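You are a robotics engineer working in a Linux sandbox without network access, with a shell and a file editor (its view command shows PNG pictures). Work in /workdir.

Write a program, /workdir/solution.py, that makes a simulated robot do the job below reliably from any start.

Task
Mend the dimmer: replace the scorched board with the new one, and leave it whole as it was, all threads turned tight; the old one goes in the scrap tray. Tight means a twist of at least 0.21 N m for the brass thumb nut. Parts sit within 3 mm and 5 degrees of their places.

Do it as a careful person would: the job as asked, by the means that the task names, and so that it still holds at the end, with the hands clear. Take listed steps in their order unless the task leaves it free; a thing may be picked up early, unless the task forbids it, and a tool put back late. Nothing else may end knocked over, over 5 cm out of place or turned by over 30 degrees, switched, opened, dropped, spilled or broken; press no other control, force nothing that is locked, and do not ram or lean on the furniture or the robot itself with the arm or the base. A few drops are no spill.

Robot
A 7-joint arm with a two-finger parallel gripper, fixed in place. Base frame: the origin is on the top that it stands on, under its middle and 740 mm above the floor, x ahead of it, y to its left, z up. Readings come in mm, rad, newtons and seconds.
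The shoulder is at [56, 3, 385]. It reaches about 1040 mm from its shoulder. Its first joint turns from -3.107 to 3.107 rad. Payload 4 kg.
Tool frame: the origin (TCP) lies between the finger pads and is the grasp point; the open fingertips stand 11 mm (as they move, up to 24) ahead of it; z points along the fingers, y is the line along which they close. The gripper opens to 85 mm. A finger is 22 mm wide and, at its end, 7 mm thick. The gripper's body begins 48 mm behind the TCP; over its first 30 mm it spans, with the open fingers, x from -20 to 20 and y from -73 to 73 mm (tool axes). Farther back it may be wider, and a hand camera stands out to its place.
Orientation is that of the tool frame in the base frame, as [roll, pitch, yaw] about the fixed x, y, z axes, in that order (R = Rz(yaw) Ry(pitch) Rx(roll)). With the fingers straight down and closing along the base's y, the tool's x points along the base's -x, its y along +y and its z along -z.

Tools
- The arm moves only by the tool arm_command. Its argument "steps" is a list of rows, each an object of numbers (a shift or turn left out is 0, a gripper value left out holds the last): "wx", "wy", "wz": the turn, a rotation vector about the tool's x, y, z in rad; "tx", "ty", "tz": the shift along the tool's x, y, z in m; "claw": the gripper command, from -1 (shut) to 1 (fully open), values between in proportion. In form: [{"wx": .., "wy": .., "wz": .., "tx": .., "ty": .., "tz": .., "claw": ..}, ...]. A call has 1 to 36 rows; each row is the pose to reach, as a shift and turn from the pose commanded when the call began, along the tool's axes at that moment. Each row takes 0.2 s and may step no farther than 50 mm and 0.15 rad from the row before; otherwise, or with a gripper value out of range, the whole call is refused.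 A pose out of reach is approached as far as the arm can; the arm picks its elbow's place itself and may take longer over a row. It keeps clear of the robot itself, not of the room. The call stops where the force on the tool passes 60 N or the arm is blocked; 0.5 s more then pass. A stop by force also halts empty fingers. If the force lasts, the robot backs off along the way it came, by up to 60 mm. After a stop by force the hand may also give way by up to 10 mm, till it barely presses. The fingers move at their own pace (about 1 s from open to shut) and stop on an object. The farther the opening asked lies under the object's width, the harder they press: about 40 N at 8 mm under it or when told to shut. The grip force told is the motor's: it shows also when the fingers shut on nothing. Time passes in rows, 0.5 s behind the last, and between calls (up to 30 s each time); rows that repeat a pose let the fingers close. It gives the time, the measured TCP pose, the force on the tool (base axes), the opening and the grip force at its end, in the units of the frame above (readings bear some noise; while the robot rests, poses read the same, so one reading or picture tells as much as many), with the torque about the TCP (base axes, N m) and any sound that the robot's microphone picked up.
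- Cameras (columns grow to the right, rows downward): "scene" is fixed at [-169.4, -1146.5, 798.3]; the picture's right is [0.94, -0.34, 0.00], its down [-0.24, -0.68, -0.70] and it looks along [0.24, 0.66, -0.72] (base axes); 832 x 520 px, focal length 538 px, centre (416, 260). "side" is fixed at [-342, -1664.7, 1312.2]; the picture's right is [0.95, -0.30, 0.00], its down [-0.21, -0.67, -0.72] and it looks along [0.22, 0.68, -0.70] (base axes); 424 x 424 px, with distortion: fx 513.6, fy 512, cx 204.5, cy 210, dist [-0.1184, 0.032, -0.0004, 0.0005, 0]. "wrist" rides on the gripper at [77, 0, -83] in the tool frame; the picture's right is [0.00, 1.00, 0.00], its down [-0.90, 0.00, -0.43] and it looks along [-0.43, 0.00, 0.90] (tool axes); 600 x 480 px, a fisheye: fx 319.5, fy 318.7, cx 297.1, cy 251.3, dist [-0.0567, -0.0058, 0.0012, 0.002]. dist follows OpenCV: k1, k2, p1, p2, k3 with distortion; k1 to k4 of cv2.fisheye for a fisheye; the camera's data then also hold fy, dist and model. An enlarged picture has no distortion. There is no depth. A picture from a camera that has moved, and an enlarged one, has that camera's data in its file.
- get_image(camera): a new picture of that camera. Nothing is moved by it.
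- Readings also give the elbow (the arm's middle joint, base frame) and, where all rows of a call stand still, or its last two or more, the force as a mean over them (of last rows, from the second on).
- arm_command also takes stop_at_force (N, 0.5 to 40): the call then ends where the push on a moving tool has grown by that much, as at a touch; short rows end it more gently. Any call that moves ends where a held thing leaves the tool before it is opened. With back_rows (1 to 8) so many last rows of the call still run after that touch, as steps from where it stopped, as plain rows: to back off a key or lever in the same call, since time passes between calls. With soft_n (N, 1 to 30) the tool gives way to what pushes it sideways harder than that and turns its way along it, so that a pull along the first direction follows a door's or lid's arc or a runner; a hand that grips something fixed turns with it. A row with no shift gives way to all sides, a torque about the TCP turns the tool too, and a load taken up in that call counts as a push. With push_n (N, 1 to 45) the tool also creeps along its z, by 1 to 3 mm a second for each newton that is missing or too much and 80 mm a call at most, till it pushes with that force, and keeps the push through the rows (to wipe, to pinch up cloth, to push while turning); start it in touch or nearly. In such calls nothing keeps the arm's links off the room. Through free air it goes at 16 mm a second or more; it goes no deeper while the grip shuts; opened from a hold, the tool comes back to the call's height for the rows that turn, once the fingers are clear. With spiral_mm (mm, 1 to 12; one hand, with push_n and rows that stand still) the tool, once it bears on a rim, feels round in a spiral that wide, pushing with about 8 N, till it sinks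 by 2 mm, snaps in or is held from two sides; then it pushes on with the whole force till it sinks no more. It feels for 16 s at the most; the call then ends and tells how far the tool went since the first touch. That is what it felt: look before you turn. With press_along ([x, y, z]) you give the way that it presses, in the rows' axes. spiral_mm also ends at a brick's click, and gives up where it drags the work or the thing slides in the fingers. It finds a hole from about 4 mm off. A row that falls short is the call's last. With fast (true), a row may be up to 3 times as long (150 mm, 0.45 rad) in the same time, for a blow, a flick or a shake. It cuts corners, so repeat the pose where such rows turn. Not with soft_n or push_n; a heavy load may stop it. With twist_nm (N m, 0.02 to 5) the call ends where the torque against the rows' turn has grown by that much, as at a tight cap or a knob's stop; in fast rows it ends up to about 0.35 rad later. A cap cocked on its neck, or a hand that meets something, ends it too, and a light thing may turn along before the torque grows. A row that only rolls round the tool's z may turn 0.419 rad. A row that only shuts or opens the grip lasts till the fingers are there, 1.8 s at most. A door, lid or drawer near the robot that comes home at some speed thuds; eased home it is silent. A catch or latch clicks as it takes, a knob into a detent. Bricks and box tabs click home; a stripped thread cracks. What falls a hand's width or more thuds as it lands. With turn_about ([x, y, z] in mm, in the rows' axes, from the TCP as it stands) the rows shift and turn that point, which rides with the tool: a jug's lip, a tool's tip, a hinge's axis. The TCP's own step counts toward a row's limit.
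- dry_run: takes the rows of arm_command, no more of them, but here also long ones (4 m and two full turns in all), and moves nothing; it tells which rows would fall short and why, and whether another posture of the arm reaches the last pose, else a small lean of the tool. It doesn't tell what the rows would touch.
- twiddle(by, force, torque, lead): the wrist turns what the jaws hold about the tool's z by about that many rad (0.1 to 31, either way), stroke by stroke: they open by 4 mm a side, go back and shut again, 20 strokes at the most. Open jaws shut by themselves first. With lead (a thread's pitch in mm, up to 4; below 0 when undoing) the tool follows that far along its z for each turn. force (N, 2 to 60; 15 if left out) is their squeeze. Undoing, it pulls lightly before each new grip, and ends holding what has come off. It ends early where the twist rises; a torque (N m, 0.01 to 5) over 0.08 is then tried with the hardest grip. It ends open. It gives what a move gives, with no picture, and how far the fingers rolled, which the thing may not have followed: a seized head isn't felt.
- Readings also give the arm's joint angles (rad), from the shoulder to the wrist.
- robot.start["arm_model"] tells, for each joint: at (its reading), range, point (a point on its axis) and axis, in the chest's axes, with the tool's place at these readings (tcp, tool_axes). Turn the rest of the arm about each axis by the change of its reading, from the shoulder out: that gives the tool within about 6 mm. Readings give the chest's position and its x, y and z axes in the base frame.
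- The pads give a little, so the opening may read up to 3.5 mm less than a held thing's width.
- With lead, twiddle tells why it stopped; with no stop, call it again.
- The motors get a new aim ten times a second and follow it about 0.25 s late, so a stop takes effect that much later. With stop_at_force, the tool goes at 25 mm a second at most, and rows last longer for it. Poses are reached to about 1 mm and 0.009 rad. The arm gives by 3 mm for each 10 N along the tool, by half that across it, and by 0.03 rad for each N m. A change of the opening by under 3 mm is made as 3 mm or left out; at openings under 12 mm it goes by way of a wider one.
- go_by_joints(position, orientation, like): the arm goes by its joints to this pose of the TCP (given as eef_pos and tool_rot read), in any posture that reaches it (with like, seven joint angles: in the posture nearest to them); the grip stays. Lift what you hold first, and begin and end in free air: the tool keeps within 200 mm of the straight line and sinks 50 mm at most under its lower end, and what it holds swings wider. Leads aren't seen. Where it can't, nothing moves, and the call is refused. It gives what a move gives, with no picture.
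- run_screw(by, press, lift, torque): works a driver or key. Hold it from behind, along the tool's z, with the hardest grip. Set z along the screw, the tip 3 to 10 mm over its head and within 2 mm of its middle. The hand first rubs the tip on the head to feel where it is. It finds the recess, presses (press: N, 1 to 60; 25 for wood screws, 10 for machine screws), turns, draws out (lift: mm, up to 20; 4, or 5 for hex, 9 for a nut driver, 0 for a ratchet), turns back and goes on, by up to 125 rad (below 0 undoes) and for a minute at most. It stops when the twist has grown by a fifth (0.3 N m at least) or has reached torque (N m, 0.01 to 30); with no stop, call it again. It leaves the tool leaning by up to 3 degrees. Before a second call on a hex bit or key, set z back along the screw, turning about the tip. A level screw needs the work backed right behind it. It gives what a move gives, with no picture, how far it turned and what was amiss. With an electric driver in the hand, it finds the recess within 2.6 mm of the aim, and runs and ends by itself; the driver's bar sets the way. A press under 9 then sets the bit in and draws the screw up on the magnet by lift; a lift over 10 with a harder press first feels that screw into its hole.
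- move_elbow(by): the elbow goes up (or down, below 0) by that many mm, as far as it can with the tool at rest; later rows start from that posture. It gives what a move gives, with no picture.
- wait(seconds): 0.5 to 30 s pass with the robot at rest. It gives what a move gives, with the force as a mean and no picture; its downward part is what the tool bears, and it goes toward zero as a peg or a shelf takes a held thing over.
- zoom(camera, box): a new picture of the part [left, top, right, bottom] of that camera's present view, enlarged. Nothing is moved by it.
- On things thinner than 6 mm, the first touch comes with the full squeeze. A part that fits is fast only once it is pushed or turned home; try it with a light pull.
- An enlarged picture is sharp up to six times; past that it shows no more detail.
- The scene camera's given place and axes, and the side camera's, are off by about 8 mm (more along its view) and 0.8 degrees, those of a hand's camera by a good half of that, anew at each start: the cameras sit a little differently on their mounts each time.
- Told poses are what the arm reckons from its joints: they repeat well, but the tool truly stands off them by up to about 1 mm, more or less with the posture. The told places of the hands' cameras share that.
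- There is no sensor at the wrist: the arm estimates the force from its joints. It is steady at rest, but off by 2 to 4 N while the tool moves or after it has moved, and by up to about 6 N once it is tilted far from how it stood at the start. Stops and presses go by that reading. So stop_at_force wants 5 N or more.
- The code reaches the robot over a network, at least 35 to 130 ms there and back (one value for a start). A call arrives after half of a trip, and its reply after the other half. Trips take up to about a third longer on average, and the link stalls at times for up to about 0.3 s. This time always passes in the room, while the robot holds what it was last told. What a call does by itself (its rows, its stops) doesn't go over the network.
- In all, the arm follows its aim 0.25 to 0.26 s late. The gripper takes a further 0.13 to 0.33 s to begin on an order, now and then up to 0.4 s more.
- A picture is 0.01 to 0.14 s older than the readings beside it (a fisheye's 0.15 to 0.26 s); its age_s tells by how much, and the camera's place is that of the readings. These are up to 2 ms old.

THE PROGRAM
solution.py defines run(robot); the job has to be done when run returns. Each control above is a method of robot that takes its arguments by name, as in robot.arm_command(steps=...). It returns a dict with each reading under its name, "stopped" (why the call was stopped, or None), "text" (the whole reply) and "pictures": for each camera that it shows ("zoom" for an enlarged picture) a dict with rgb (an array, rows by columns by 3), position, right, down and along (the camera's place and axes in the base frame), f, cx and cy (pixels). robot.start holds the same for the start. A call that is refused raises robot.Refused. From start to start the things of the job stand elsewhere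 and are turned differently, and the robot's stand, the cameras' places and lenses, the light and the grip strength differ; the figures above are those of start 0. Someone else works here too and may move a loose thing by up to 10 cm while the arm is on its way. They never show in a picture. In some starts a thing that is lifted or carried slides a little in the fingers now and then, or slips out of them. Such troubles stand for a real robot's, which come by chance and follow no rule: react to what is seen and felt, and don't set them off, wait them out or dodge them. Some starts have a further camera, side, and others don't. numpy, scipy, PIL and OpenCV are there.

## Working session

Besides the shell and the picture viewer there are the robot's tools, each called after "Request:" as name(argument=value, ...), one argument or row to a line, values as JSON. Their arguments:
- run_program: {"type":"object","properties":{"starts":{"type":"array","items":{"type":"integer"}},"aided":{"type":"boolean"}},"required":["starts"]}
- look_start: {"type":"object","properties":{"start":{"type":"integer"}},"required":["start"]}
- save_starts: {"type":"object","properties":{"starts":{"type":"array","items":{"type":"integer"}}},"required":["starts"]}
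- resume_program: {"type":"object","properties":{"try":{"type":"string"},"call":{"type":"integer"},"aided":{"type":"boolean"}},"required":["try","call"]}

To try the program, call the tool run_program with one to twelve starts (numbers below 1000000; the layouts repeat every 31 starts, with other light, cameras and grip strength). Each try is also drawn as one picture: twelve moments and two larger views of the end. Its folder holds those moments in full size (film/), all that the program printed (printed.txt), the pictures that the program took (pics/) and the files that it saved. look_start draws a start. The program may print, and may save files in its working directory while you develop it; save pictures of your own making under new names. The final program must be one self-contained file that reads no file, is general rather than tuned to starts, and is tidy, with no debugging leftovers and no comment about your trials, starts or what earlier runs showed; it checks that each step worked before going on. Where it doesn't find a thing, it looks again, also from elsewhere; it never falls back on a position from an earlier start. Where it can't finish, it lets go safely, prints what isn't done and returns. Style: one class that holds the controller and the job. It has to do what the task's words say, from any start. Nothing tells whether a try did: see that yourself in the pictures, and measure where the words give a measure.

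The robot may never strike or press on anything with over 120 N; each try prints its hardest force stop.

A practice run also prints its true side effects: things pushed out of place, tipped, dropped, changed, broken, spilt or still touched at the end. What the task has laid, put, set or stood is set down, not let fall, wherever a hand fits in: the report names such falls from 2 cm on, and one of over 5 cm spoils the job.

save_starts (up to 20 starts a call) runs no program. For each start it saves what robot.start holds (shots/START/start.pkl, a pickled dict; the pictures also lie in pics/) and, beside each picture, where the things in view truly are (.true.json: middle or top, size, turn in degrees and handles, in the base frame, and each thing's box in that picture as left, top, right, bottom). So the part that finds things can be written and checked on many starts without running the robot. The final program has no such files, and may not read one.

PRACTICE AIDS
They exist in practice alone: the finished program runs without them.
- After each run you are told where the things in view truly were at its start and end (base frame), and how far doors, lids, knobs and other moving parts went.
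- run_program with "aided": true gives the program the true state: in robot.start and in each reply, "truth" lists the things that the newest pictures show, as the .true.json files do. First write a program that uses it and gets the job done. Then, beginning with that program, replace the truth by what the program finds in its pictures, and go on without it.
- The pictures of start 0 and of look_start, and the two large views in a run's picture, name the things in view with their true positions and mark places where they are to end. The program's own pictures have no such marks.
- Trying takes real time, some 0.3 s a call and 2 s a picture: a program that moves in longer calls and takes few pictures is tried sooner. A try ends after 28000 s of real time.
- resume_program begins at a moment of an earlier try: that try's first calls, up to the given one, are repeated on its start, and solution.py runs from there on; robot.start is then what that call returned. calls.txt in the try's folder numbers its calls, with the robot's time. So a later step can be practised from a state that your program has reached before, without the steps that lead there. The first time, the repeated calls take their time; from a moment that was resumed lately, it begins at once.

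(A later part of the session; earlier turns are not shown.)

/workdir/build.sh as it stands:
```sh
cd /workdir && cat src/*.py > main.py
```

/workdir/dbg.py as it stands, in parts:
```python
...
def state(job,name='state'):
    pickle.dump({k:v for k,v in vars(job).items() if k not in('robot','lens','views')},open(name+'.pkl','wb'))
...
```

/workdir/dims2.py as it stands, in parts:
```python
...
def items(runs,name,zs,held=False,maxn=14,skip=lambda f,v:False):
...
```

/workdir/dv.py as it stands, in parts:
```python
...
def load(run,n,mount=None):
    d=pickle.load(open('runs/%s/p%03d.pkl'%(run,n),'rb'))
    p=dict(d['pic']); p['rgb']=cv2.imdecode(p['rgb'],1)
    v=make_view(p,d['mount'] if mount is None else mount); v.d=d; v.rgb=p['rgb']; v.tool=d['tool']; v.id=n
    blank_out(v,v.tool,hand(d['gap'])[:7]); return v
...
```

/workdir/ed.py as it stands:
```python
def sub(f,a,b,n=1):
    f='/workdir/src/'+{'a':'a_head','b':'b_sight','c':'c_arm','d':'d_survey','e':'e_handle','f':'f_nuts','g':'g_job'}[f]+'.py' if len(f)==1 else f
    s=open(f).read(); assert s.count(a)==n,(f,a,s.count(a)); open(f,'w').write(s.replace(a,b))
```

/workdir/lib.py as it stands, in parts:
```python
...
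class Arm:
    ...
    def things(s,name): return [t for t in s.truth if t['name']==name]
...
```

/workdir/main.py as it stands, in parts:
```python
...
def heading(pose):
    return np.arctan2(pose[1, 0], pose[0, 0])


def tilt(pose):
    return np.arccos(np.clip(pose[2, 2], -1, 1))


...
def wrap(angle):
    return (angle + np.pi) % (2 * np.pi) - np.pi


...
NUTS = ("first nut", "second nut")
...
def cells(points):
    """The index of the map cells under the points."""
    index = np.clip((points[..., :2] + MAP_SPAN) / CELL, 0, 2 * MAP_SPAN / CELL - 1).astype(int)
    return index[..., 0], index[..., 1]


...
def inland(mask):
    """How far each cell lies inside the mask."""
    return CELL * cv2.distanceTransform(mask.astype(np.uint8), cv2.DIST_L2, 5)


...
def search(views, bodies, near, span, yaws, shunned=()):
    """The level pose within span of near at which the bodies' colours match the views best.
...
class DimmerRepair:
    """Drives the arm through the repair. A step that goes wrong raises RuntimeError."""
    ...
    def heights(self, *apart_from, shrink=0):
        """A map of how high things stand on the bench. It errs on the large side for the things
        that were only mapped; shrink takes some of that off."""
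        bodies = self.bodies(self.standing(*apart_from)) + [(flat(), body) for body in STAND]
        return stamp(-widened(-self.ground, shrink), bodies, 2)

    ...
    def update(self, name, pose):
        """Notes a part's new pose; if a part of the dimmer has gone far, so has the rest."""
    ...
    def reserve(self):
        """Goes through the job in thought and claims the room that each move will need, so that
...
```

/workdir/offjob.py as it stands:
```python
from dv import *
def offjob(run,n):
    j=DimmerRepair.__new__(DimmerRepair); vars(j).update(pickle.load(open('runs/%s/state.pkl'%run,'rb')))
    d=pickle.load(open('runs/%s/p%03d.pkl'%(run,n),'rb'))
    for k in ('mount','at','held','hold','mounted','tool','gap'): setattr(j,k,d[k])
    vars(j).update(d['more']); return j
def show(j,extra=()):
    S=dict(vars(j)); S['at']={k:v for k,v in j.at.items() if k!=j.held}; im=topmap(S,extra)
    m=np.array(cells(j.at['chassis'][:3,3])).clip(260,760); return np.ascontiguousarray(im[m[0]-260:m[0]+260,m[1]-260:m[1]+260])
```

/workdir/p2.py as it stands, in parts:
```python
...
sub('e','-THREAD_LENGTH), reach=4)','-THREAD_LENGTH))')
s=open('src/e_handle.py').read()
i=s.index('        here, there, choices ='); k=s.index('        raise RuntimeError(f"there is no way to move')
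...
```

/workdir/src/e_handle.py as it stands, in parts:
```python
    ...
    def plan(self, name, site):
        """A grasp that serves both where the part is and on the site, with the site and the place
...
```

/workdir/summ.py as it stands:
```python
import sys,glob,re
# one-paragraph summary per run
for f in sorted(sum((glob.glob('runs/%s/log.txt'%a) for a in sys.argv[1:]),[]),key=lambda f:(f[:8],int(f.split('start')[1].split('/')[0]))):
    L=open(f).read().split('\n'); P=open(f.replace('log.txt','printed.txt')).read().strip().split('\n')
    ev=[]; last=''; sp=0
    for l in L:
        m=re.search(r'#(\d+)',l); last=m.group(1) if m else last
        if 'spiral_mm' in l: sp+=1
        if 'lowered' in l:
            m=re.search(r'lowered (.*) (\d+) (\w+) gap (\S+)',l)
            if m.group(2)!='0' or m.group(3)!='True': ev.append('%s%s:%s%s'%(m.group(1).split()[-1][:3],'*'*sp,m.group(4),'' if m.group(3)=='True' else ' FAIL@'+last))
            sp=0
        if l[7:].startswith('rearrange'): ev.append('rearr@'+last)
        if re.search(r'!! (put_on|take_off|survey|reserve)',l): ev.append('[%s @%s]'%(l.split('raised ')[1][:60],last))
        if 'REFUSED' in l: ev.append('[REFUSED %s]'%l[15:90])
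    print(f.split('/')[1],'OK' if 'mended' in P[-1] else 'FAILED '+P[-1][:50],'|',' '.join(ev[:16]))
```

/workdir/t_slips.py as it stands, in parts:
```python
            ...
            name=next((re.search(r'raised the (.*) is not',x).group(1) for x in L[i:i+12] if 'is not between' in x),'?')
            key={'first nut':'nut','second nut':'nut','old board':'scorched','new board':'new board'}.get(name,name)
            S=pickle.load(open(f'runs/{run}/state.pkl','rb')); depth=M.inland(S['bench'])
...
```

```bash
cd /workdir && cat src/*.py > old041.py && python - <<'E'
from ed import sub
sub('d','''        poses, merits = [], []
''','''        poses, merits, least = [], [], 0.68 if name in NUTS else 0.55
''')
sub('d','''result.quality > 0.55 and inner[2]''','''result.quality > least and inner[2]''')
sub('e','''        """Level poses on clear mat for a part to wait at, the roomiest and handiest first."""
''','''        """Level poses on clear mat for a part to wait at, the roomiest and handiest first. A nut
        can roll, so it is kept well away from the bench's edge."""
''')
sub('e','''        costs = norm(places - self.at["chassis"][:3, 3], axis=1) - 10 * np.minimum(spare, 45)
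        if name in self.fallen:
''','''        costs = norm(places - self.at["chassis"][:3, 3], axis=1) - 10 * np.minimum(spare, 45)
        if name in self.fallen:
''')
sub('e','''        rows, columns = np.nonzero(margins > 7)
''','''        if name in NUTS:
            costs -= (1 if name in self.fallen else 3) * np.minimum(depth[cells(places)], 220)
        rows, columns = np.nonzero(margins > 7)
''')
E
sh build.sh; cat > t_n.py <<'E'
import pickle,glob,re,sys,numpy as np,main as N,old041 as O
def job(M,run,n):
    j=M.DimmerRepair.__new__(M.DimmerRepair); vars(j).update(pickle.load(open(f'runs/{run}/state.pkl','rb')))
    d=pickle.load(open(f'runs/{run}/p%03d.pkl'%n,'rb'))
    for k in ('mount','at','held','hold','mounted','tool','gap'): setattr(j,k,d[k])
    vars(j).update(d['more']); return j
for run in sorted(glob.glob('runs/039*')+glob.glob('runs/04[01]*'))[int(sys.argv[1])::2]:
    run=run[5:]; L=open(f'runs/{run}/log.txt').read()
    n=int(re.search(r'fit p(\d+)',L[L.index('take_off first'):]).group(1)); out=[]
    for M in (O,N):
        j=job(M,run,n); j.spots={}; j.claims={}; j.reserve(); depth=M.inland(j.bench)
        for k in M.NUTS:
            p=j.spots[k][:3,3]; at=j.at; j.at={**at,**{a:b for a,b in j.spots.items() if a!=k}}
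            room=M.inland(j.heights(k)<1)[M.cells(p)]; j.at=at
            out.append('e%3.0f r%2.0f d%3.0f'%(depth[M.cells(p)],room,np.linalg.norm(p-j.at['chassis'][:3,3])))
    print(run,' | '.join(out[:2]),' => ',' | '.join(out[2:]),flush=True)
E
(python t_n.py 0 > /tmp/a.txt & python t_n.py 1 > /tmp/b.txt; wait); sort /tmp/a.txt /tmp/b.txt
```

```text
039_start17 e298 r40 d112 | e190 r58 d318  =>  e298 r40 d112 | e190 r58 d318
039_start24 e106 r64 d182 | e214 r62 d198  =>  e321 r77 d249 | e214 r62 d198
039_start28 e298 r64 d267 | e232 r40 d103  =>  e298 r64 d267 | e232 r40 d103
040_start62 e262 r70 d320 | e106 r69 d352  =>  e262 r70 d320 | e340 r58 d357
040_start63 e289 r67 d284 | e106 r60 d199  =>  e289 r67 d284 | e258 r39 d119
040_start64 e241 r75 d270 | e 94 r39 d116  =>  e241 r75 d270 | e321 r47 d208
040_start65 e262 r49 d185 | e100 r31 d106  =>  e262 r49 d185 | e262 r42 d269
040_start66 e100 r61 d123 | e334 r60 d224  =>  e334 r60 d224 | e280 r71 d328
040_start67 e268 r58 d123 | e124 r48 d111  =>  e268 r58 d123 | e322 r65 d294
040_start68 e232 r67 d136 | e106 r63 d130  =>  e232 r67 d136 | e274 r72 d351
040_start69 e202 r60 d199 | e310 r39 d152  =>  e202 r60 d199 | e310 r39 d152
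040_start70 e338 r64 d273 | e258 r55 d211  =>  e338 r64 d273 | e258 r55 d211
040_start71 e124 r69 d199 | e268 r54 d189  =>  e250 r48 d220 | e286 r45 d179
040_start72 e 94 r54 d195 | e 94 r45 d175  =>  e333 r42 d247 | e283 r45 d304
040_start73 e316 r51 d363 | e103 r28 d143  =>  e316 r51 d363 | e103 r28 d143
041_start74 e160 r64 d140 | e238 r66 d313  =>  e340 r54 d184 | e238 r66 d313
041_start75 e142 r62 d228 | e262 r67 d263  =>  e262 r67 d263 | e322 r43 d180
041_start76 e304 r67 d198 | e313 r60 d235  =>  e304 r67 d198 | e313 r60 d235
041_start77 e196 r51 d115 | e250 r44 d175  =>  e196 r51 d115 | e250 r44 d175
041_start78 e190 r68 d199 | e322 r54 d159  =>  e322 r54 d159 | e208 r61 d190
041_start79 e298 r42 d113 | e190 r54 d317  =>  e298 r42 d113 | e286 r51 d351
041_start80 e334 r73 d254 | e178 r54 d184  =>  e334 r73 d254 | e178 r54 d184
041_start81 e334 r48 d144 | e316 r54 d192  =>  e334 r48 d144 | e316 r54 d192
041_start82 e136 r65 d127 | e304 r70 d203  =>  e304 r70 d203 | e286 r68 d232
041_start83 e316 r65 d205 | e280 r66 d295  =>  e316 r65 d205 | e280 r70 d309
041_start84 e106 r64 d204 | e106 r61 d286  =>  e298 r59 d332 | e286 r42 d178
041_start85 e100 r49 d161 | e190 r48 d182  =>  e190 r37 d199 | e244 r30 d283
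```

```bash
cd /workdir && cat > t_m.py <<'E'
from offjob import *
import re,sys
ims=[]
for run in sys.argv[1:]:
    L=open(f'runs/{run}/log.txt').read()
    n=int(re.search(r'fit p(\d+)',L[L.index('take_off first'):]).group(1))
    j=offjob(run,n); j.spots={}; j.claims={}; j.reserve(); j.at.update(j.spots); j.at['old board']=j.at['tray']
    im=show(j); cv2.putText(im,run,(5,20),0,0.6,(255,255,255),1); ims.append(cv2.resize(im,(400,400)))
cv2.imwrite('v/a.png',np.vstack([np.hstack(ims[i:i+3]) for i in range(0,len(ims),3)]))
E
python t_m.py 040_start62 040_start67 040_start68 040_start72 041_start79 041_start84
```

```text
(no output)
```

View /workdir/v/a.png

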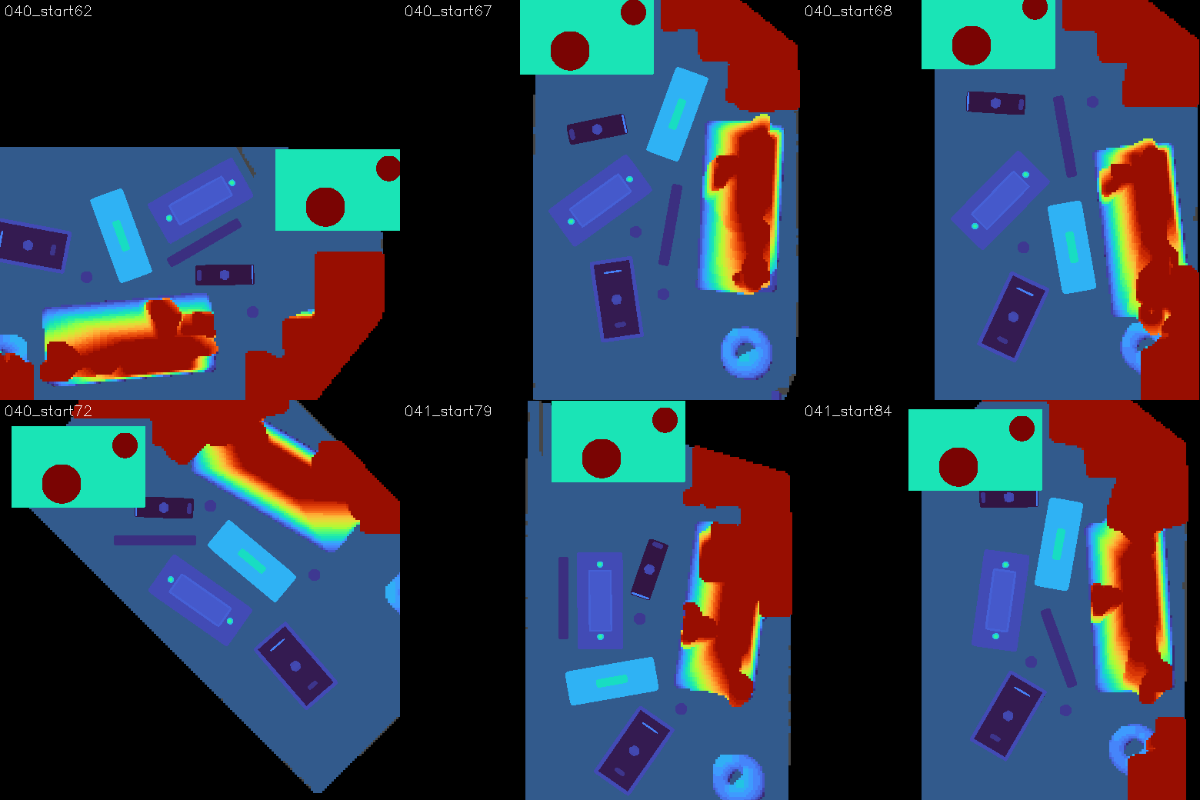

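```bash
cd /workdir && python - <<'E'
from ed import sub
sub('e','''        can roll, so it is kept well away from the bench's edge."""''','''        can roll, so it is kept well away from the bench's edge and from tall things."""''')
sub('e','''            costs -= (1 if name in self.fallen else 3) * np.minimum(depth[cells(places)], 220)
''','''            leeway = np.minimum(depth - 60, inland(self.ground < 100))[cells(places)]
            costs -= (1 if name in self.fallen else 3) * np.minimum(leeway, 150)
''')
E
sh build.sh; (python t_n.py 0 > /tmp/a.txt & python t_n.py 1 > /tmp/b.txt; wait); sort /tmp/a.txt /tmp/b.txt | sed 's/ e.*=>//'; python t_m.py 040_start62 040_start67 040_start68 040_start72 041_start79 041_start84
```

```text
039_start17  e298 r40 d112 | e190 r58 d318
039_start24  e340 r68 d225 | e214 r62 d198
039_start28  e232 r40 d103 | e232 r31 d122
040_start62  e268 r35 d152 | e262 r70 d320
040_start63  e258 r39 d119 | e246 r57 d277
040_start64  e241 r78 d274 | e271 r33 d 94
040_start65  e262 r49 d185 | e262 r42 d269
040_start66  e280 r59 d363 | e316 r44 d175
040_start67  e268 r58 d123 | e322 r65 d294
040_start68  e232 r67 d136 | e250 r45 d183
040_start69  e202 r60 d199 | e346 r76 d449
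040_start70  e258 r55 d211 | e338 r55 d293
040_start71  e250 r53 d220 | e160 r57 d204
040_start72  e283 r45 d304 | e 94 r54 d195
040_start73  e329 r46 d366 | e103 r28 d143
041_start74  e160 r64 d140 | e268 r31 d171
041_start75  e160 r58 d217 | e262 r67 d263
041_start76  e322 r66 d201 | e298 r57 d223
041_start77  e196 r51 d115 | e250 r44 d175
041_start78  e208 r61 d190 | e322 r54 d159
041_start79  e298 r42 d113 | e190 r54 d317
041_start80  e322 r60 d216 | e178 r54 d184
041_start81  e316 r53 d164 | e244 r28 d165
041_start82  e309 r68 d204 | e154 r70 d138
041_start83  e316 r65 d205 | e262 r40 d248
041_start84  e142 r66 d206 | e286 r42 d178
041_start85  e190 r37 d199 | e244 r30 d283
```

View /workdir/v/a.png

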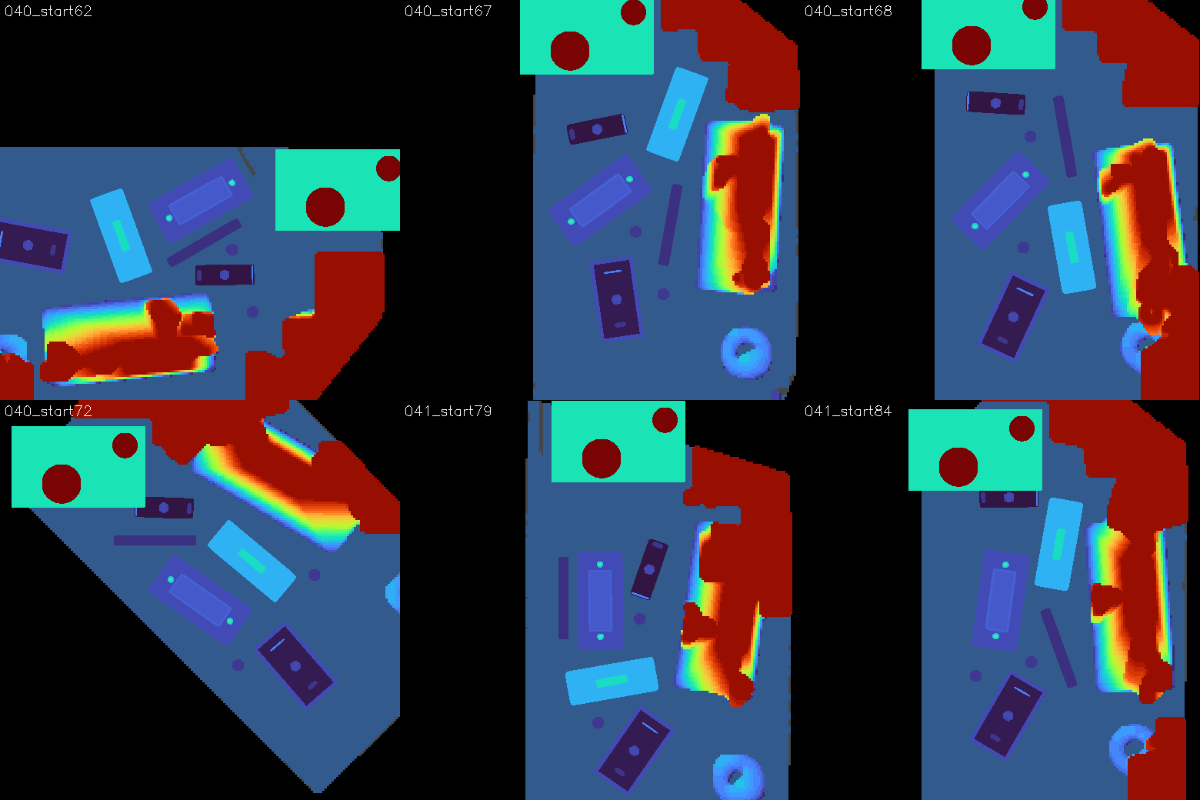

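```bash
cd /workdir && python - <<'E'
from ed import sub
s=open('src/e_handle.py').read()
a=s.index('        costs = norm(places - self.at["chassis"]'); b=s.index('        rows, columns = np.nonzero(margins > 7)')
sub('e',s[a:b],'''        leeway = np.minimum(depth - 60, inland(self.ground < 100))[cells(places)]
        leeway = np.minimum(leeway, 150) if name in NUTS else 0
        costs = norm(places - self.at["chassis"][:3, 3], axis=1) - 10 * np.minimum(spare, 45)
        if name in self.fallen:
            bearings = np.arctan2(*(places - self.shoulder).T[1::-1])
            askew = np.sin(yaws[:, None] - bearings) ** 2
            costs = costs / 10 - np.minimum(margins, 140) - leeway + 300 * askew
        elif name in self.spots:
            turns = np.abs(wrap(yaws - heading(self.spots[name])))[:, None]
            costs = norm(places - self.spots[name][:3, 3], axis=1) + 50 * turns
        else:
            costs = costs - 3 * leeway
''')
E
sh build.sh; cat > t_r.py <<'E'
import re,time,glob,pickle,numpy as np,main as N,old041 as O
def job(M,run,n):
    j=M.DimmerRepair.__new__(M.DimmerRepair); vars(j).update(pickle.load(open(f'runs/{run}/state.pkl','rb')))
    d=pickle.load(open(f'runs/{run}/p%03d.pkl'%n,'rb'))
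    for k in ('mount','at','held','hold','mounted','tool','gap'): setattr(j,k,d[k])
    vars(j).update(d['more']); return j
for run in ('041_start80','039_start24','041_start81','041_start74'):
    last=0
    for p in sorted(glob.glob(f'runs/{run}/p*.pkl')):
        d=pickle.load(open(p,'rb')); n=int(p[-7:-4])
        if d['held'] in N.NUTS and d['held'] in d['more']['fallen'] and n>last+3:
            last=n; out=[]
            for M in (O,N):
                j=job(M,run,n); t=time.time(); g,s,goal=j.plan(j.held,'bench')
                out.append('%s tilt %.0f edge %.0f %.1fs'%(goal[:2,3].round(),np.degrees(M.tilt(goal)),M.inland(j.bench)[M.cells(goal[:3,3])],time.time()-t))
            print(run,n,' => '.join(out))
E
python t_r.py
```

```text
041_start80 93 [657.  19.] tilt 104 edge 116 0.9s => [640.  55.] tilt 104 edge 152 1.4s
039_start24 100 [531.   1.] tilt 104 edge 98 1.3s => [246. 181.] tilt 104 edge 278 1.4s
039_start24 108 [531.   1.] tilt 104 edge 98 1.2s => [246. 181.] tilt 104 edge 278 1.2s
041_start81 30 [711. -35.] tilt 104 edge 110 0.8s => [693. -17.] tilt 104 edge 128 0.7s
041_start74 33 [333.  27.] tilt 0 edge 124 0.1s => [693. 279.] tilt 0 edge 298 0.1s
```

Request:
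run_program(
  starts=[86,87,88,89,90,91,92,80,93,94,95,96],
  aided=true,
)

```text
start 86: the program ran to its end; ended at 1428 s after 743 calls; force stops 0; side effects: none; picture: runs/042_start86/film.png
truly, at the start (base frame, mm): dimmer chassis middle [486.0, 172.0, 57.0], turned -15.0 degrees; new board middle [184.0, 152.0, 24.0], turned 20.0 degrees; vented cover middle [486.0, 172.0, 72.0], turned -15.0 degrees; brass thumb nut middle [395.0, 196.0, 103.0], turned -15.0 degrees; brass thumb nut middle [576.0, 147.0, 103.0], turned -15.0 degrees; scrap top [760.0, 221.0, 4.0], turned -18.0 degrees
truly, at the end (base frame, mm): dimmer chassis middle [486.0, 172.0, 57.0], turned -15.0 degrees; new board middle [485.0, 172.0, 54.0], turned -15.0 degrees; vented cover middle [485.0, 173.0, 72.0], turned -15.0 degrees; brass thumb nut middle [395.0, 196.0, 103.0], turned 54.0 degrees; brass thumb nut middle [576.0, 147.0, 103.0], turned 133.0 degrees; scorched board middle [761.0, 221.0, 28.0], turned -18.0 degrees; scrap top [760.0, 221.0, 4.0], turned -18.0 degrees; scrap tray middle [760.0, 221.0, 13.0], turned -18.0 degrees; leaflet middle [579.0, 448.0, 133.0], turned -9.0 degrees
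Trouble: the first nut is not between the fingers.
Trouble: the first nut does not show where it should.
Trouble: the first nut is not between the fingers.
Trouble: the cover is not between the fingers.
The dimmer is mended.

start 87: the program ran to its end; ended at 1029 s after 560 calls; force stops 0; side effects: none; picture: runs/042_start87/film.png
truly, at the start (base frame, mm): dimmer chassis middle [32.0, -585.0, 57.0], turned 70.0 degrees; new board middle [-148.0, -637.0, 24.0], turned 91.0 degrees; vented cover middle [32.0, -585.0, 72.0], turned 70.0 degrees; brass thumb nut middle [1.0, -673.0, 103.0], turned 70.0 degrees; brass thumb nut middle [64.0, -496.0, 103.0], turned 70.0 degrees; scrap top [1.0, -295.0, 4.0], turned -109.0 degrees; scrap tray middle [1.0, -295.0, 13.0], turned -109.0 degrees; leaflet middle [-316.0, -395.0, 133.0], turned 83.0 degrees
truly, at the end (base frame, mm): dimmer chassis middle [32.0, -585.0, 57.0], turned 70.0 degrees; new board middle [32.0, -584.0, 54.0], turned 70.0 degrees; vented cover middle [32.0, -585.0, 72.0], turned 70.0 degrees; brass thumb nut middle [1.0, -673.0, 103.0], turned 138.0 degrees; brass thumb nut middle [64.0, -496.0, 103.0], turned 132.0 degrees; scorched board middle [0.0, -296.0, 28.0], turned 71.0 degrees; scrap top [1.0, -295.0, 4.0], turned -109.0 degrees; scrap tray middle [1.0, -295.0, 13.0], turned -109.0 degrees; leaflet middle [-316.0, -395.0, 133.0], turned 83.0 degrees
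The dimmer is mended.

start 88: the program ran to its end; ended at 1001 s after 544 calls; force stops 0; side effects: none; picture: runs/042_start88/film.png
truly, at the start (base frame, mm): dimmer chassis middle [459.0, 83.0, 57.0], turned 47.0 degrees; new board middle [234.0, 157.0, 24.0], turned 123.0 degrees; vented cover middle [459.0, 83.0, 72.0], turned 47.0 degrees; brass thumb nut middle [395.0, 15.0, 103.0], turned 47.0 degrees; brass thumb nut middle [523.0, 152.0, 103.0], turned 47.0 degrees; scrap top [747.0, 119.0, 4.0], turned 3.0 degrees
truly, at the end (base frame, mm): dimmer chassis middle [459.0, 83.0, 57.0], turned 47.0 degrees; new board middle [459.0, 83.0, 54.0], turned 47.0 degrees; vented cover middle [459.0, 84.0, 72.0], turned 47.0 degrees; brass thumb nut middle [394.0, 15.0, 103.0], turned -3.0 degrees; brass thumb nut middle [523.0, 152.0, 103.0], turned -115.0 degrees; scorched board middle [748.0, 118.0, 28.0], turned 3.0 degrees; scrap top [747.0, 119.0, 4.0], turned 3.0 degrees; leaflet middle [462.0, 425.0, 133.0], turned 0.0 degrees; scrap tray middle [747.0, 119.0, 13.0], turned 3.0 degrees
The dimmer is mended.

start 89: the program ran to its end; ended at 1098 s after 560 calls; force stops 0; side effects: none; picture: runs/042_start89/film.png
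truly, at the start (base frame, mm): dimmer chassis middle [643.0, 9.0, 57.0], turned 17.0 degrees; new board middle [360.0, 32.0, 24.0], turned 23.0 degrees; vented cover middle [643.0, 9.0, 72.0], turned 17.0 degrees; brass thumb nut middle [553.0, -19.0, 103.0], turned 17.0 degrees; brass thumb nut middle [732.0, 37.0, 103.0], turned 17.0 degrees; scrap top [765.0, 180.0, 4.0], turned -2.0 degrees; scrap tray middle [765.0, 180.0, 13.0], turned -2.0 degrees
truly, at the end (base frame, mm): dimmer chassis middle [643.0, 9.0, 57.0], turned 17.0 degrees; new board middle [643.0, 9.0, 54.0], turned 17.0 degrees; vented cover middle [643.0, 10.0, 72.0], turned 17.0 degrees; brass thumb nut middle [553.0, -19.0, 103.0], turned 122.0 degrees; brass thumb nut middle [732.0, 37.0, 103.0], turned 6.0 degrees; scorched board middle [752.0, 180.0, 28.0], turned -2.0 degrees; scrap top [765.0, 180.0, 4.0], turned -2.0 degrees; scrap tray middle [765.0, 180.0, 13.0], turned -2.0 degrees; leaflet middle [559.0, 419.0, 133.0], turned 16.0 degrees
Trouble: the hand was stopped at the second nut (stopped in row 13: the held thing left the tool; the commanded pose is now the measured one).
The dimmer is mended.

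start 90: the program ran to its end; ended at 1143 s after 581 calls; force stops 0; side effects: none; picture: runs/042_start90/film.png
truly, at the start (base frame, mm): dimmer chassis middle [33.0, 614.0, 57.0], turned -82.0 degrees; new board middle [211.0, 539.0, 24.0], turned -82.0 degrees; vented cover middle [33.0, 614.0, 72.0], turned -82.0 degrees; brass thumb nut middle [20.0, 707.0, 103.0], turned -82.0 degrees; brass thumb nut middle [47.0, 521.0, 103.0], turned -82.0 degrees; scrap top [213.0, 282.0, 4.0], turned 109.0 degrees
truly, at the end (base frame, mm): dimmer chassis middle [33.0, 614.0, 57.0], turned -82.0 degrees; new board middle [33.0, 615.0, 54.0], turned -82.0 degrees; vented cover middle [34.0, 613.0, 72.0], turned -82.0 degrees; brass thumb nut middle [19.0, 707.0, 103.0], turned 70.0 degrees; brass thumb nut middle [46.0, 521.0, 103.0], turned -109.0 degrees; scorched board middle [212.0, 283.0, 28.0], turned -71.0 degrees; scrap top [213.0, 282.0, 4.0], turned 109.0 degrees; scrap tray middle [213.0, 282.0, 13.0], turned 109.0 degrees
Trouble: the cover does not show where it should.
The dimmer is mended.

start 91: the program ran to its end; ended at 1119 s after 576 calls; force stops 0; side effects: none; picture: runs/042_start91/film.png
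truly, at the start (base frame, mm): dimmer chassis middle [381.0, -481.0, 57.0], turned 136.0 degrees; new board middle [292.0, -621.0, 24.0], turned 168.0 degrees; vented cover middle [381.0, -481.0, 72.0], turned 136.0 degrees; brass thumb nut middle [448.0, -547.0, 103.0], turned 136.0 degrees; brass thumb nut middle [314.0, -415.0, 103.0], turned 136.0 degrees; scrap top [93.0, -281.0, 4.0], turned -123.0 degrees; leaflet middle [-54.0, -584.0, 133.0], turned 133.0 degrees; scrap tray middle [93.0, -281.0, 13.0], turned -123.0 degrees
truly, at the end (base frame, mm): dimmer chassis middle [381.0, -481.0, 57.0], turned 136.0 degrees; new board middle [381.0, -481.0, 54.0], turned 136.0 degrees; vented cover middle [382.0, -482.0, 72.0], turned 136.0 degrees; brass thumb nut middle [448.0, -547.0, 103.0], turned 60.0 degrees; brass thumb nut middle [314.0, -415.0, 103.0], turned 62.0 degrees; scorched board middle [93.0, -282.0, 28.0], turned 57.0 degrees; scrap top [92.0, -280.0, 4.0], turned -122.0 degrees; scrap tray middle [92.0, -280.0, 13.0], turned -122.0 degrees; leaflet middle [-54.0, -584.0, 133.0], turned 133.0 degrees
Trouble: the first nut is not between the fingers.
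The dimmer is mended.

start 92: the program ran to its end; ended at 1073 s after 574 calls; force stops 0; side effects: none; picture: runs/042_start92/film.png
truly, at the start (base frame, mm): dimmer chassis middle [452.0, 8.0, 57.0], turned 11.0 degrees; new board middle [243.0, 21.0, 24.0], turned 66.0 degrees; vented cover middle [452.0, 8.0, 72.0], turned 11.0 degrees; brass thumb nut middle [360.0, -11.0, 103.0], turned 11.0 degrees; brass thumb nut middle [544.0, 26.0, 103.0], turned 11.0 degrees; scrap top [720.0, 42.0, 4.0], turned -20.0 degrees; leaflet middle [598.0, 316.0, 133.0], turned 4.0 degrees
truly, at the end (base frame, mm): dimmer chassis middle [452.0, 8.0, 57.0], turned 11.0 degrees; new board middle [452.0, 7.0, 54.0], turned 11.0 degrees; vented cover middle [453.0, 7.0, 72.0], turned 11.0 degrees; brass thumb nut middle [360.0, -10.0, 103.0], turned 80.0 degrees; brass thumb nut middle [544.0, 25.0, 103.0], turned 15.0 degrees; scorched board middle [721.0, 40.0, 28.0], turned -20.0 degrees; scrap top [720.0, 42.0, 4.0], turned -20.0 degrees; scrap tray middle [720.0, 42.0, 13.0], turned -20.0 degrees; leaflet middle [598.0, 316.0, 133.0], turned 4.0 degrees
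The dimmer is mended.

start 80: the program ran to its end; ended at 1086 s after 588 calls; force stops 0; side effects: none; picture: runs/042_start80/film.png
truly, at the start (base frame, mm): dimmer chassis middle [436.0, 77.0, 57.0], turned -3.0 degrees; new board middle [207.0, 166.0, 24.0], turned 131.0 degrees; vented cover middle [436.0, 77.0, 72.0], turned -3.0 degrees; brass thumb nut middle [342.0, 82.0, 103.0], turned -3.0 degrees; brass thumb nut middle [530.0, 72.0, 103.0], turned -3.0 degrees; scrap top [703.0, 174.0, 4.0], turned -14.0 degrees; scrap tray middle [703.0, 174.0, 13.0], turned -14.0 degrees
truly, at the end (base frame, mm): dimmer chassis middle [436.0, 77.0, 57.0], turned -3.0 degrees; new board middle [435.0, 76.0, 54.0], turned -3.0 degrees; vented cover middle [436.0, 77.0, 72.0], turned -3.0 degrees; brass thumb nut middle [342.0, 82.0, 103.0], turned 55.0 degrees; brass thumb nut middle [529.0, 72.0, 103.0], turned -136.0 degrees; scorched board middle [704.0, 174.0, 28.0], turned -14.0 degrees; scrap top [703.0, 174.0, 4.0], turned -14.0 degrees; scrap tray middle [703.0, 174.0, 13.0], turned -14.0 degrees; leaflet middle [463.0, 406.0, 133.0], turned -11.0 degrees
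Trouble: the first nut is not between the fingers.
The dimmer is mended.

start 93: the program ran to its end; ended at 948 s after 545 calls; force stops 0; side effects: none; picture: runs/042_start93/film.png
truly, at the start (base frame, mm): dimmer chassis middle [43.0, -326.0, 57.0], turned -61.0 degrees; new board middle [237.0, -263.0, 24.0], turned -89.0 degrees; vented cover middle [43.0, -326.0, 72.0], turned -61.0 degrees; brass thumb nut middle [-3.0, -244.0, 103.0], turned -61.0 degrees; brass thumb nut middle [89.0, -408.0, 103.0], turned -61.0 degrees; scrap top [160.0, -775.0, 4.0], turned -101.0 degrees
truly, at the end (base frame, mm): dimmer chassis middle [44.0, -325.0, 57.0], turned -61.0 degrees; new board middle [44.0, -326.0, 54.0], turned -61.0 degrees; vented cover middle [44.0, -325.0, 72.0], turned -61.0 degrees; brass thumb nut middle [-2.0, -243.0, 103.0], turned -67.0 degrees; brass thumb nut middle [89.0, -408.0, 103.0], turned 49.0 degrees; scorched board middle [159.0, -775.0, 28.0], turned -101.0 degrees; scrap top [160.0, -775.0, 4.0], turned -101.0 degrees; leaflet middle [404.0, -512.0, 133.0], turned -84.0 degrees; scrap tray middle [160.0, -775.0, 13.0], turned -101.0 degrees
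The dimmer is mended.

start 94: the program ran to its end; ended at 1040 s after 544 calls; force stops 0; side effects: none; picture: runs/042_start94/film.png
truly, at the start (base frame, mm): dimmer chassis middle [406.0, -481.0, 57.0], turned 146.0 degrees; new board middle [168.0, -467.0, 24.0], turned -14.0 degrees; vented cover middle [406.0, -481.0, 72.0], turned 146.0 degrees; brass thumb nut middle [484.0, -533.0, 103.0], turned 146.0 degrees; brass thumb nut middle [328.0, -429.0, 103.0], turned 146.0 degrees; scrap top [14.0, -279.0, 4.0], turned 153.0 degrees; leaflet middle [-63.0, -611.0, 133.0], turned 134.0 degrees; scrap tray middle [14.0, -279.0, 13.0], turned 153.0 degrees
truly, at the end (base frame, mm): dimmer chassis middle [406.0, -481.0, 57.0], turned 146.0 degrees; new board middle [407.0, -481.0, 54.0], turned 146.0 degrees; vented cover middle [406.0, -482.0, 72.0], turned 146.0 degrees; brass thumb nut middle [484.0, -533.0, 103.0], turned -173.0 degrees; brass thumb nut middle [328.0, -429.0, 103.0], turned -74.0 degrees; scorched board middle [15.0, -279.0, 28.0], turned -27.0 degrees; scrap top [14.0, -279.0, 4.0], turned 153.0 degrees; scrap tray middle [14.0, -279.0, 13.0], turned 153.0 degrees; leaflet middle [-63.0, -611.0, 133.0], turned 134.0 degrees
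The dimmer is mended.

start 95: the program ran to its end; ended at 1004 s after 555 calls; force stops 0; side effects: none; picture: runs/042_start95/film.png
truly, at the start (base frame, mm): dimmer chassis middle [449.0, 469.0, 57.0], turned -147.0 degrees; new board middle [551.0, 330.0, 24.0], turned -128.0 degrees; vented cover middle [448.0, 469.0, 72.0], turned -147.0 degrees; brass thumb nut middle [527.0, 521.0, 103.0], turned -147.0 degrees; brass thumb nut middle [370.0, 418.0, 103.0], turned -147.0 degrees; scrap top [323.0, 147.0, 4.0], turned 25.0 degrees; scrap tray middle [323.0, 147.0, 13.0], turned 25.0 degrees
truly, at the end (base frame, mm): dimmer chassis middle [448.0, 469.0, 57.0], turned -147.0 degrees; new board middle [449.0, 469.0, 54.0], turned -147.0 degrees; vented cover middle [448.0, 470.0, 72.0], turned -147.0 degrees; brass thumb nut middle [527.0, 521.0, 103.0], turned 161.0 degrees; brass thumb nut middle [370.0, 418.0, 103.0], turned -85.0 degrees; scorched board middle [324.0, 148.0, 28.0], turned -155.0 degrees; scrap top [323.0, 147.0, 4.0], turned 25.0 degrees; scrap tray middle [323.0, 147.0, 13.0], turned 25.0 degrees; leaflet middle [503.0, 29.0, 133.0], turned -132.0 degrees
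The dimmer is mended.

start 96: the program ran to its end; ended at 1155 s after 623 calls; force stops 0; side effects: none; picture: runs/042_start96/film.png
truly, at the start (base frame, mm): dimmer chassis middle [383.0, -17.0, 57.0], turned -9.0 degrees; new board middle [204.0, 160.0, 24.0], turned 14.0 degrees; vented cover middle [383.0, -17.0, 72.0], turned -9.0 degrees; brass thumb nut middle [290.0, -3.0, 103.0], turned -9.0 degrees; brass thumb nut middle [476.0, -31.0, 103.0], turned -9.0 degrees; scrap top [666.0, -35.0, 4.0], turned 4.0 degrees; scrap tray middle [666.0, -35.0, 13.0], turned 4.0 degrees
truly, at the end (base frame, mm): dimmer chassis middle [383.0, -17.0, 57.0], turned -9.0 degrees; new board middle [383.0, -17.0, 54.0], turned -9.0 degrees; vented cover middle [383.0, -17.0, 72.0], turned -9.0 degrees; brass thumb nut middle [290.0, -2.0, 103.0], turned 39.0 degrees; brass thumb nut middle [475.0, -31.0, 103.0], turned -50.0 degrees; scorched board middle [668.0, -35.0, 28.0], turned 4.0 degrees; scrap top [666.0, -35.0, 4.0], turned 4.0 degrees; scrap tray middle [666.0, -35.0, 13.0], turned 4.0 degrees; leaflet middle [437.0, 352.0, 133.0], turned 8.0 degrees
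The dimmer is mended.
```

```bash
cd /workdir; python summ.py '042_*' | cut -c1-330; grep -c leant runs/042_*/log.txt | grep -v ":0"; n=$(grep -n "hand was stopped" runs/042_start89/log.txt | head -1 | cut -d: -f1); sed -n "$((n-26)),$((n+50))p" runs/042_start89/log.txt | grep -v "miss \[" | sed 's/ q \[[^]]*\]//' | cut -c1-190
```

```text
042_start80 OK | boa:-0.3 bar:0.2 cov:-0.1 [the first nut is not between the fingers @406] nut:-0.7 nut:-0.4
042_start86 OK | [the first nut is not between the fingers @102] [the first nut does not show where it should @126] [the first nut is not between the fingers @148] boa:0.2 bar:-0.5 [the cover is not between the fingers @529] cov:0.3 nut:-1.3 nut:-0.5
042_start87 OK | boa:-0.1 bar:-0.0 cov:-0.3 nut:-0.5 nut:-1.0
042_start88 OK | boa:-0.2 bar:-0.8 cov*:-0.4 nut:-0.9 nut:-0.5
042_start89 OK | boa:0.3 bar***:0.7 cov:-0.1 nut:-0.4 nut:-0.5 [the hand was stopped at the second nut (stopped in row 13: t @513]
042_start90 OK | boa:-0.2 bar*:-0.5 [the cover does not show where it should @356] cov*:-0.4 nut:-0.5 nut:-0.2
042_start91 OK | [the first nut is not between the fingers @99] boa:0.4 bar:-0.8 cov:-0.2 nut:-1.1 nut:-0.8
042_start92 OK | boa:-0.1 bar*:-0.2 cov:-0.0 nut:-0.1 nut:-0.6
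042_start93 OK | boa:-0.0 bar:0.0 cov:0.0 nut:-0.7 nut:-0.4
042_start94 OK | boa*:-0.3 bar:0.3 cov:-0.0 nut:-0.9 nut:-0.4
042_start95 OK | boa:-0.2 bar*:-0.5 cov:0.0 nut:-0.1 nut:-0.4
042_start96 OK | boa:0.0 bar:0.4 cov:-0.1 nut:-0.4 nut:-1.0
[1102]   #501 arm_com 13  t 949.3 [732.5, 38.1, 126.1] F [-1.8, -0.5, -1.3] gap 29.9 9.9 
[1106]   #502 arm_com 13  t 954.8 [733.4, 37.7, 126.9] F [0.3, 1.6, -0.5] gap 38.3 0.0 
[1114]   #503 arm_com 13  t 960.1 [732.1, 37.5, 125.3] F [-3.6, -2.0, 0.4] gap 28.7 7.5 
[1118]   #504 arm_com 13  t 966.1 [733.3, 37.8, 125.0] F [0.6, 0.5, -0.1] gap 38.3 0.2 
[1126]   #505 arm_com 13  t 971.5 [732.6, 38.3, 124.2] F [-1.8, -0.1, 0.3] gap 29.3 8.1 
[1129]   #506 arm_com 13  t 976.8 [733.4, 37.8, 124.8] F [1.6, 1.3, -1.8] gap 38.9 0.0 
[1139]   #507 arm_com 13  t 983.0 [732.6, 38.3, 123.4] F [1.3, 1.0, -0.9] gap 29.9 10.0 
[1143]   #508 arm_com 13  t 988.6 [732.9, 38.3, 124.4] F [1.3, 1.1, -1.5] gap 38.0 0.0 
[1153]   #509 arm_com 13  t 994.0 [732.7, 37.9, 123.9] F [-2.0, -1.4, -0.5] gap 29.9 11.4 
[1157]   #510 arm_com 13  t 1000.1 [733.7, 38.1, 123.6] F [-0.1, 1.1, -1.7] gap 38.3 0.1 
[1165]   #511 arm_com 13  t 1005.6 [732.8, 38.1, 121.6] F [-3.8, 0.4, 0.0] gap 28.7 7.8 
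[1169]   #512 arm_com 13  t 1010.8 [733.1, 37.7, 121.6] F [-0.2, 0.8, -0.2] gap 38.3 0.0 
[1176]   #513 arm_com 13  t 1016.1 [732.8, 38.3, 121.6] F [-2.9, -1.1, -0.8] gap 29.9 10.2 ['stopped in row 13: the held thing left the tool; the commanded pose is now the measured one']
[1176] !! tighten raised the hand was stopped at the second nut (stopped in row 13: the held thing left the tool; the commanded pose is now the measured one)
[1176] !! put_on raised the hand was stopped at the second nut (stopped in row 13: the held thing left the tool; the commanded pose is now the measured one)
[1176] back_off
[1177]   #514 arm_com 1  t 1017.6 [732.9, 38.3, 121.6] F [-1.1, 0.5, -0.9] gap 50.5 0.1 
[1179]   #515 arm_com 8 {'stop_at_force': 25} t 1019.9 [732.8, 37.8, 162.1] F [1.3, 1.7, -1.4] gap 50.5 0.0 
[1179] put_on second nut
[1179] tighten second nut
[1179] take_stance second nut -1
[1179]   #516 arm_com 1  t 1020.7 [732.8, 38.1, 161.4] F [1.1, 1.7, -1.6] gap 50.5 0.1 
[1180]   #517 move_el 0 {'by': 120} t 1022.5 [732.8, 38.0, 162.0] F [0.5, 1.3, -1.7] gap 50.5 0.1 ['out of reach, approached as far as the arm can: row 1']
[1183]   #518 arm_com 20  t 1027.2 [732.6, 38.4, 175.7] F [0.9, -0.2, -1.3] gap 50.5 0.1 
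[1185]   #519 arm_com 18  t 1031.5 [733.5, 38.5, 176.7] F [-0.7, 1.3, -1.8] gap 50.5 0.2 
[1188]  fit p096 nut  q 0.93 n 74 [732.11  37.53  95.1  134.94] change [ 0.24 -0.08  0.1  -0.   -0.   -0.  ]
[1189]   #522 arm_com 1  t 1033.9 [732.5, 38.2, 148.9] F [-0.4, 0.6, -2.5] gap 50.5 0.1 
[1189]   #523 arm_com 1  t 1034.8 [732.7, 38.6, 149.9] F [-0.4, 0.6, -1.9] gap 50.5 0.0 
[1190]   #524 arm_com 1  t 1035.6 [732.7, 38.7, 149.8] F [-0.5, 0.5, -2.0] gap 50.5 0.0 
[1190]   #525 arm_com 1  t 1036.5 [733.2, 37.9, 149.4] F [-0.2, 1.1, -1.6] gap 50.5 0.0 
[1191]   #526 arm_com 6 {'stop_at_force': 10} t 1038.3 [733.1, 38.2, 121.1] F [1.5, 2.2, 1.0] gap 50.5 0.0 
[1191]   #527 arm_com 1  t 1039.2 [733.5, 38.4, 121.7] F [1.5, 2.2, 0.8] gap 50.5 0.1 
[1192]   #528 arm_com 1  t 1040.0 [733.5, 38.4, 121.7] F [1.6, 2.1, 0.5] gap 50.5 0.0 
[1193]   #529 arm_com 1  t 1040.9 [733.5, 38.5, 121.7] F [1.5, 2.2, 0.4] gap 50.5 0.0 
[1193]   #530 arm_com 1  t 1041.7 [732.6, 37.6, 121.6] F [0.9, 1.9, 0.5] gap 50.5 0.0 
[1201]   #531 arm_com 13  t 1048.0 [732.5, 38.1, 121.6] F [0.6, 1.4, -0.7] gap 29.9 10.3 
[1204]   #532 arm_com 13  t 1053.3 [732.4, 37.4, 121.3] F [1.3, 1.1, -1.6] gap 39.1 0.1 
[1210]   #533 arm_com 13  t 1058.8 [732.4, 38.0, 121.2] F [0.3, 1.5, -2.7] gap 29.6 13.4 
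[1213]   #534 arm_com 13  t 1064.2 [732.4, 37.4, 121.7] F [0.5, 1.0, -1.8] gap 39.1 0.0 
[1214]   #535 arm_com 2  t 1065.2 [732.5, 37.9, 176.9] F [1.2, 0.9, -2.2] gap 39.1 0.1 
[1214] take_stance second nut -1
[1215]   #536 arm_com 1  t 1066.9 [732.7, 38.0, 176.9] F [1.3, 0.7, -1.7] gap 49.9 0.1 
[1216]   #537 move_el 0 {'by': 120} t 1069.0 [732.7, 38.4, 176.9] F [0.9, 1.3, -1.9] gap 49.9 0.1 ['out of reach, approached as far as the arm can: row 1']
[1216]   #538 arm_com 3  t 1070.3 [732.5, 38.4, 176.4] F [0.8, 1.3, -1.9] gap 49.9 0.1 
```

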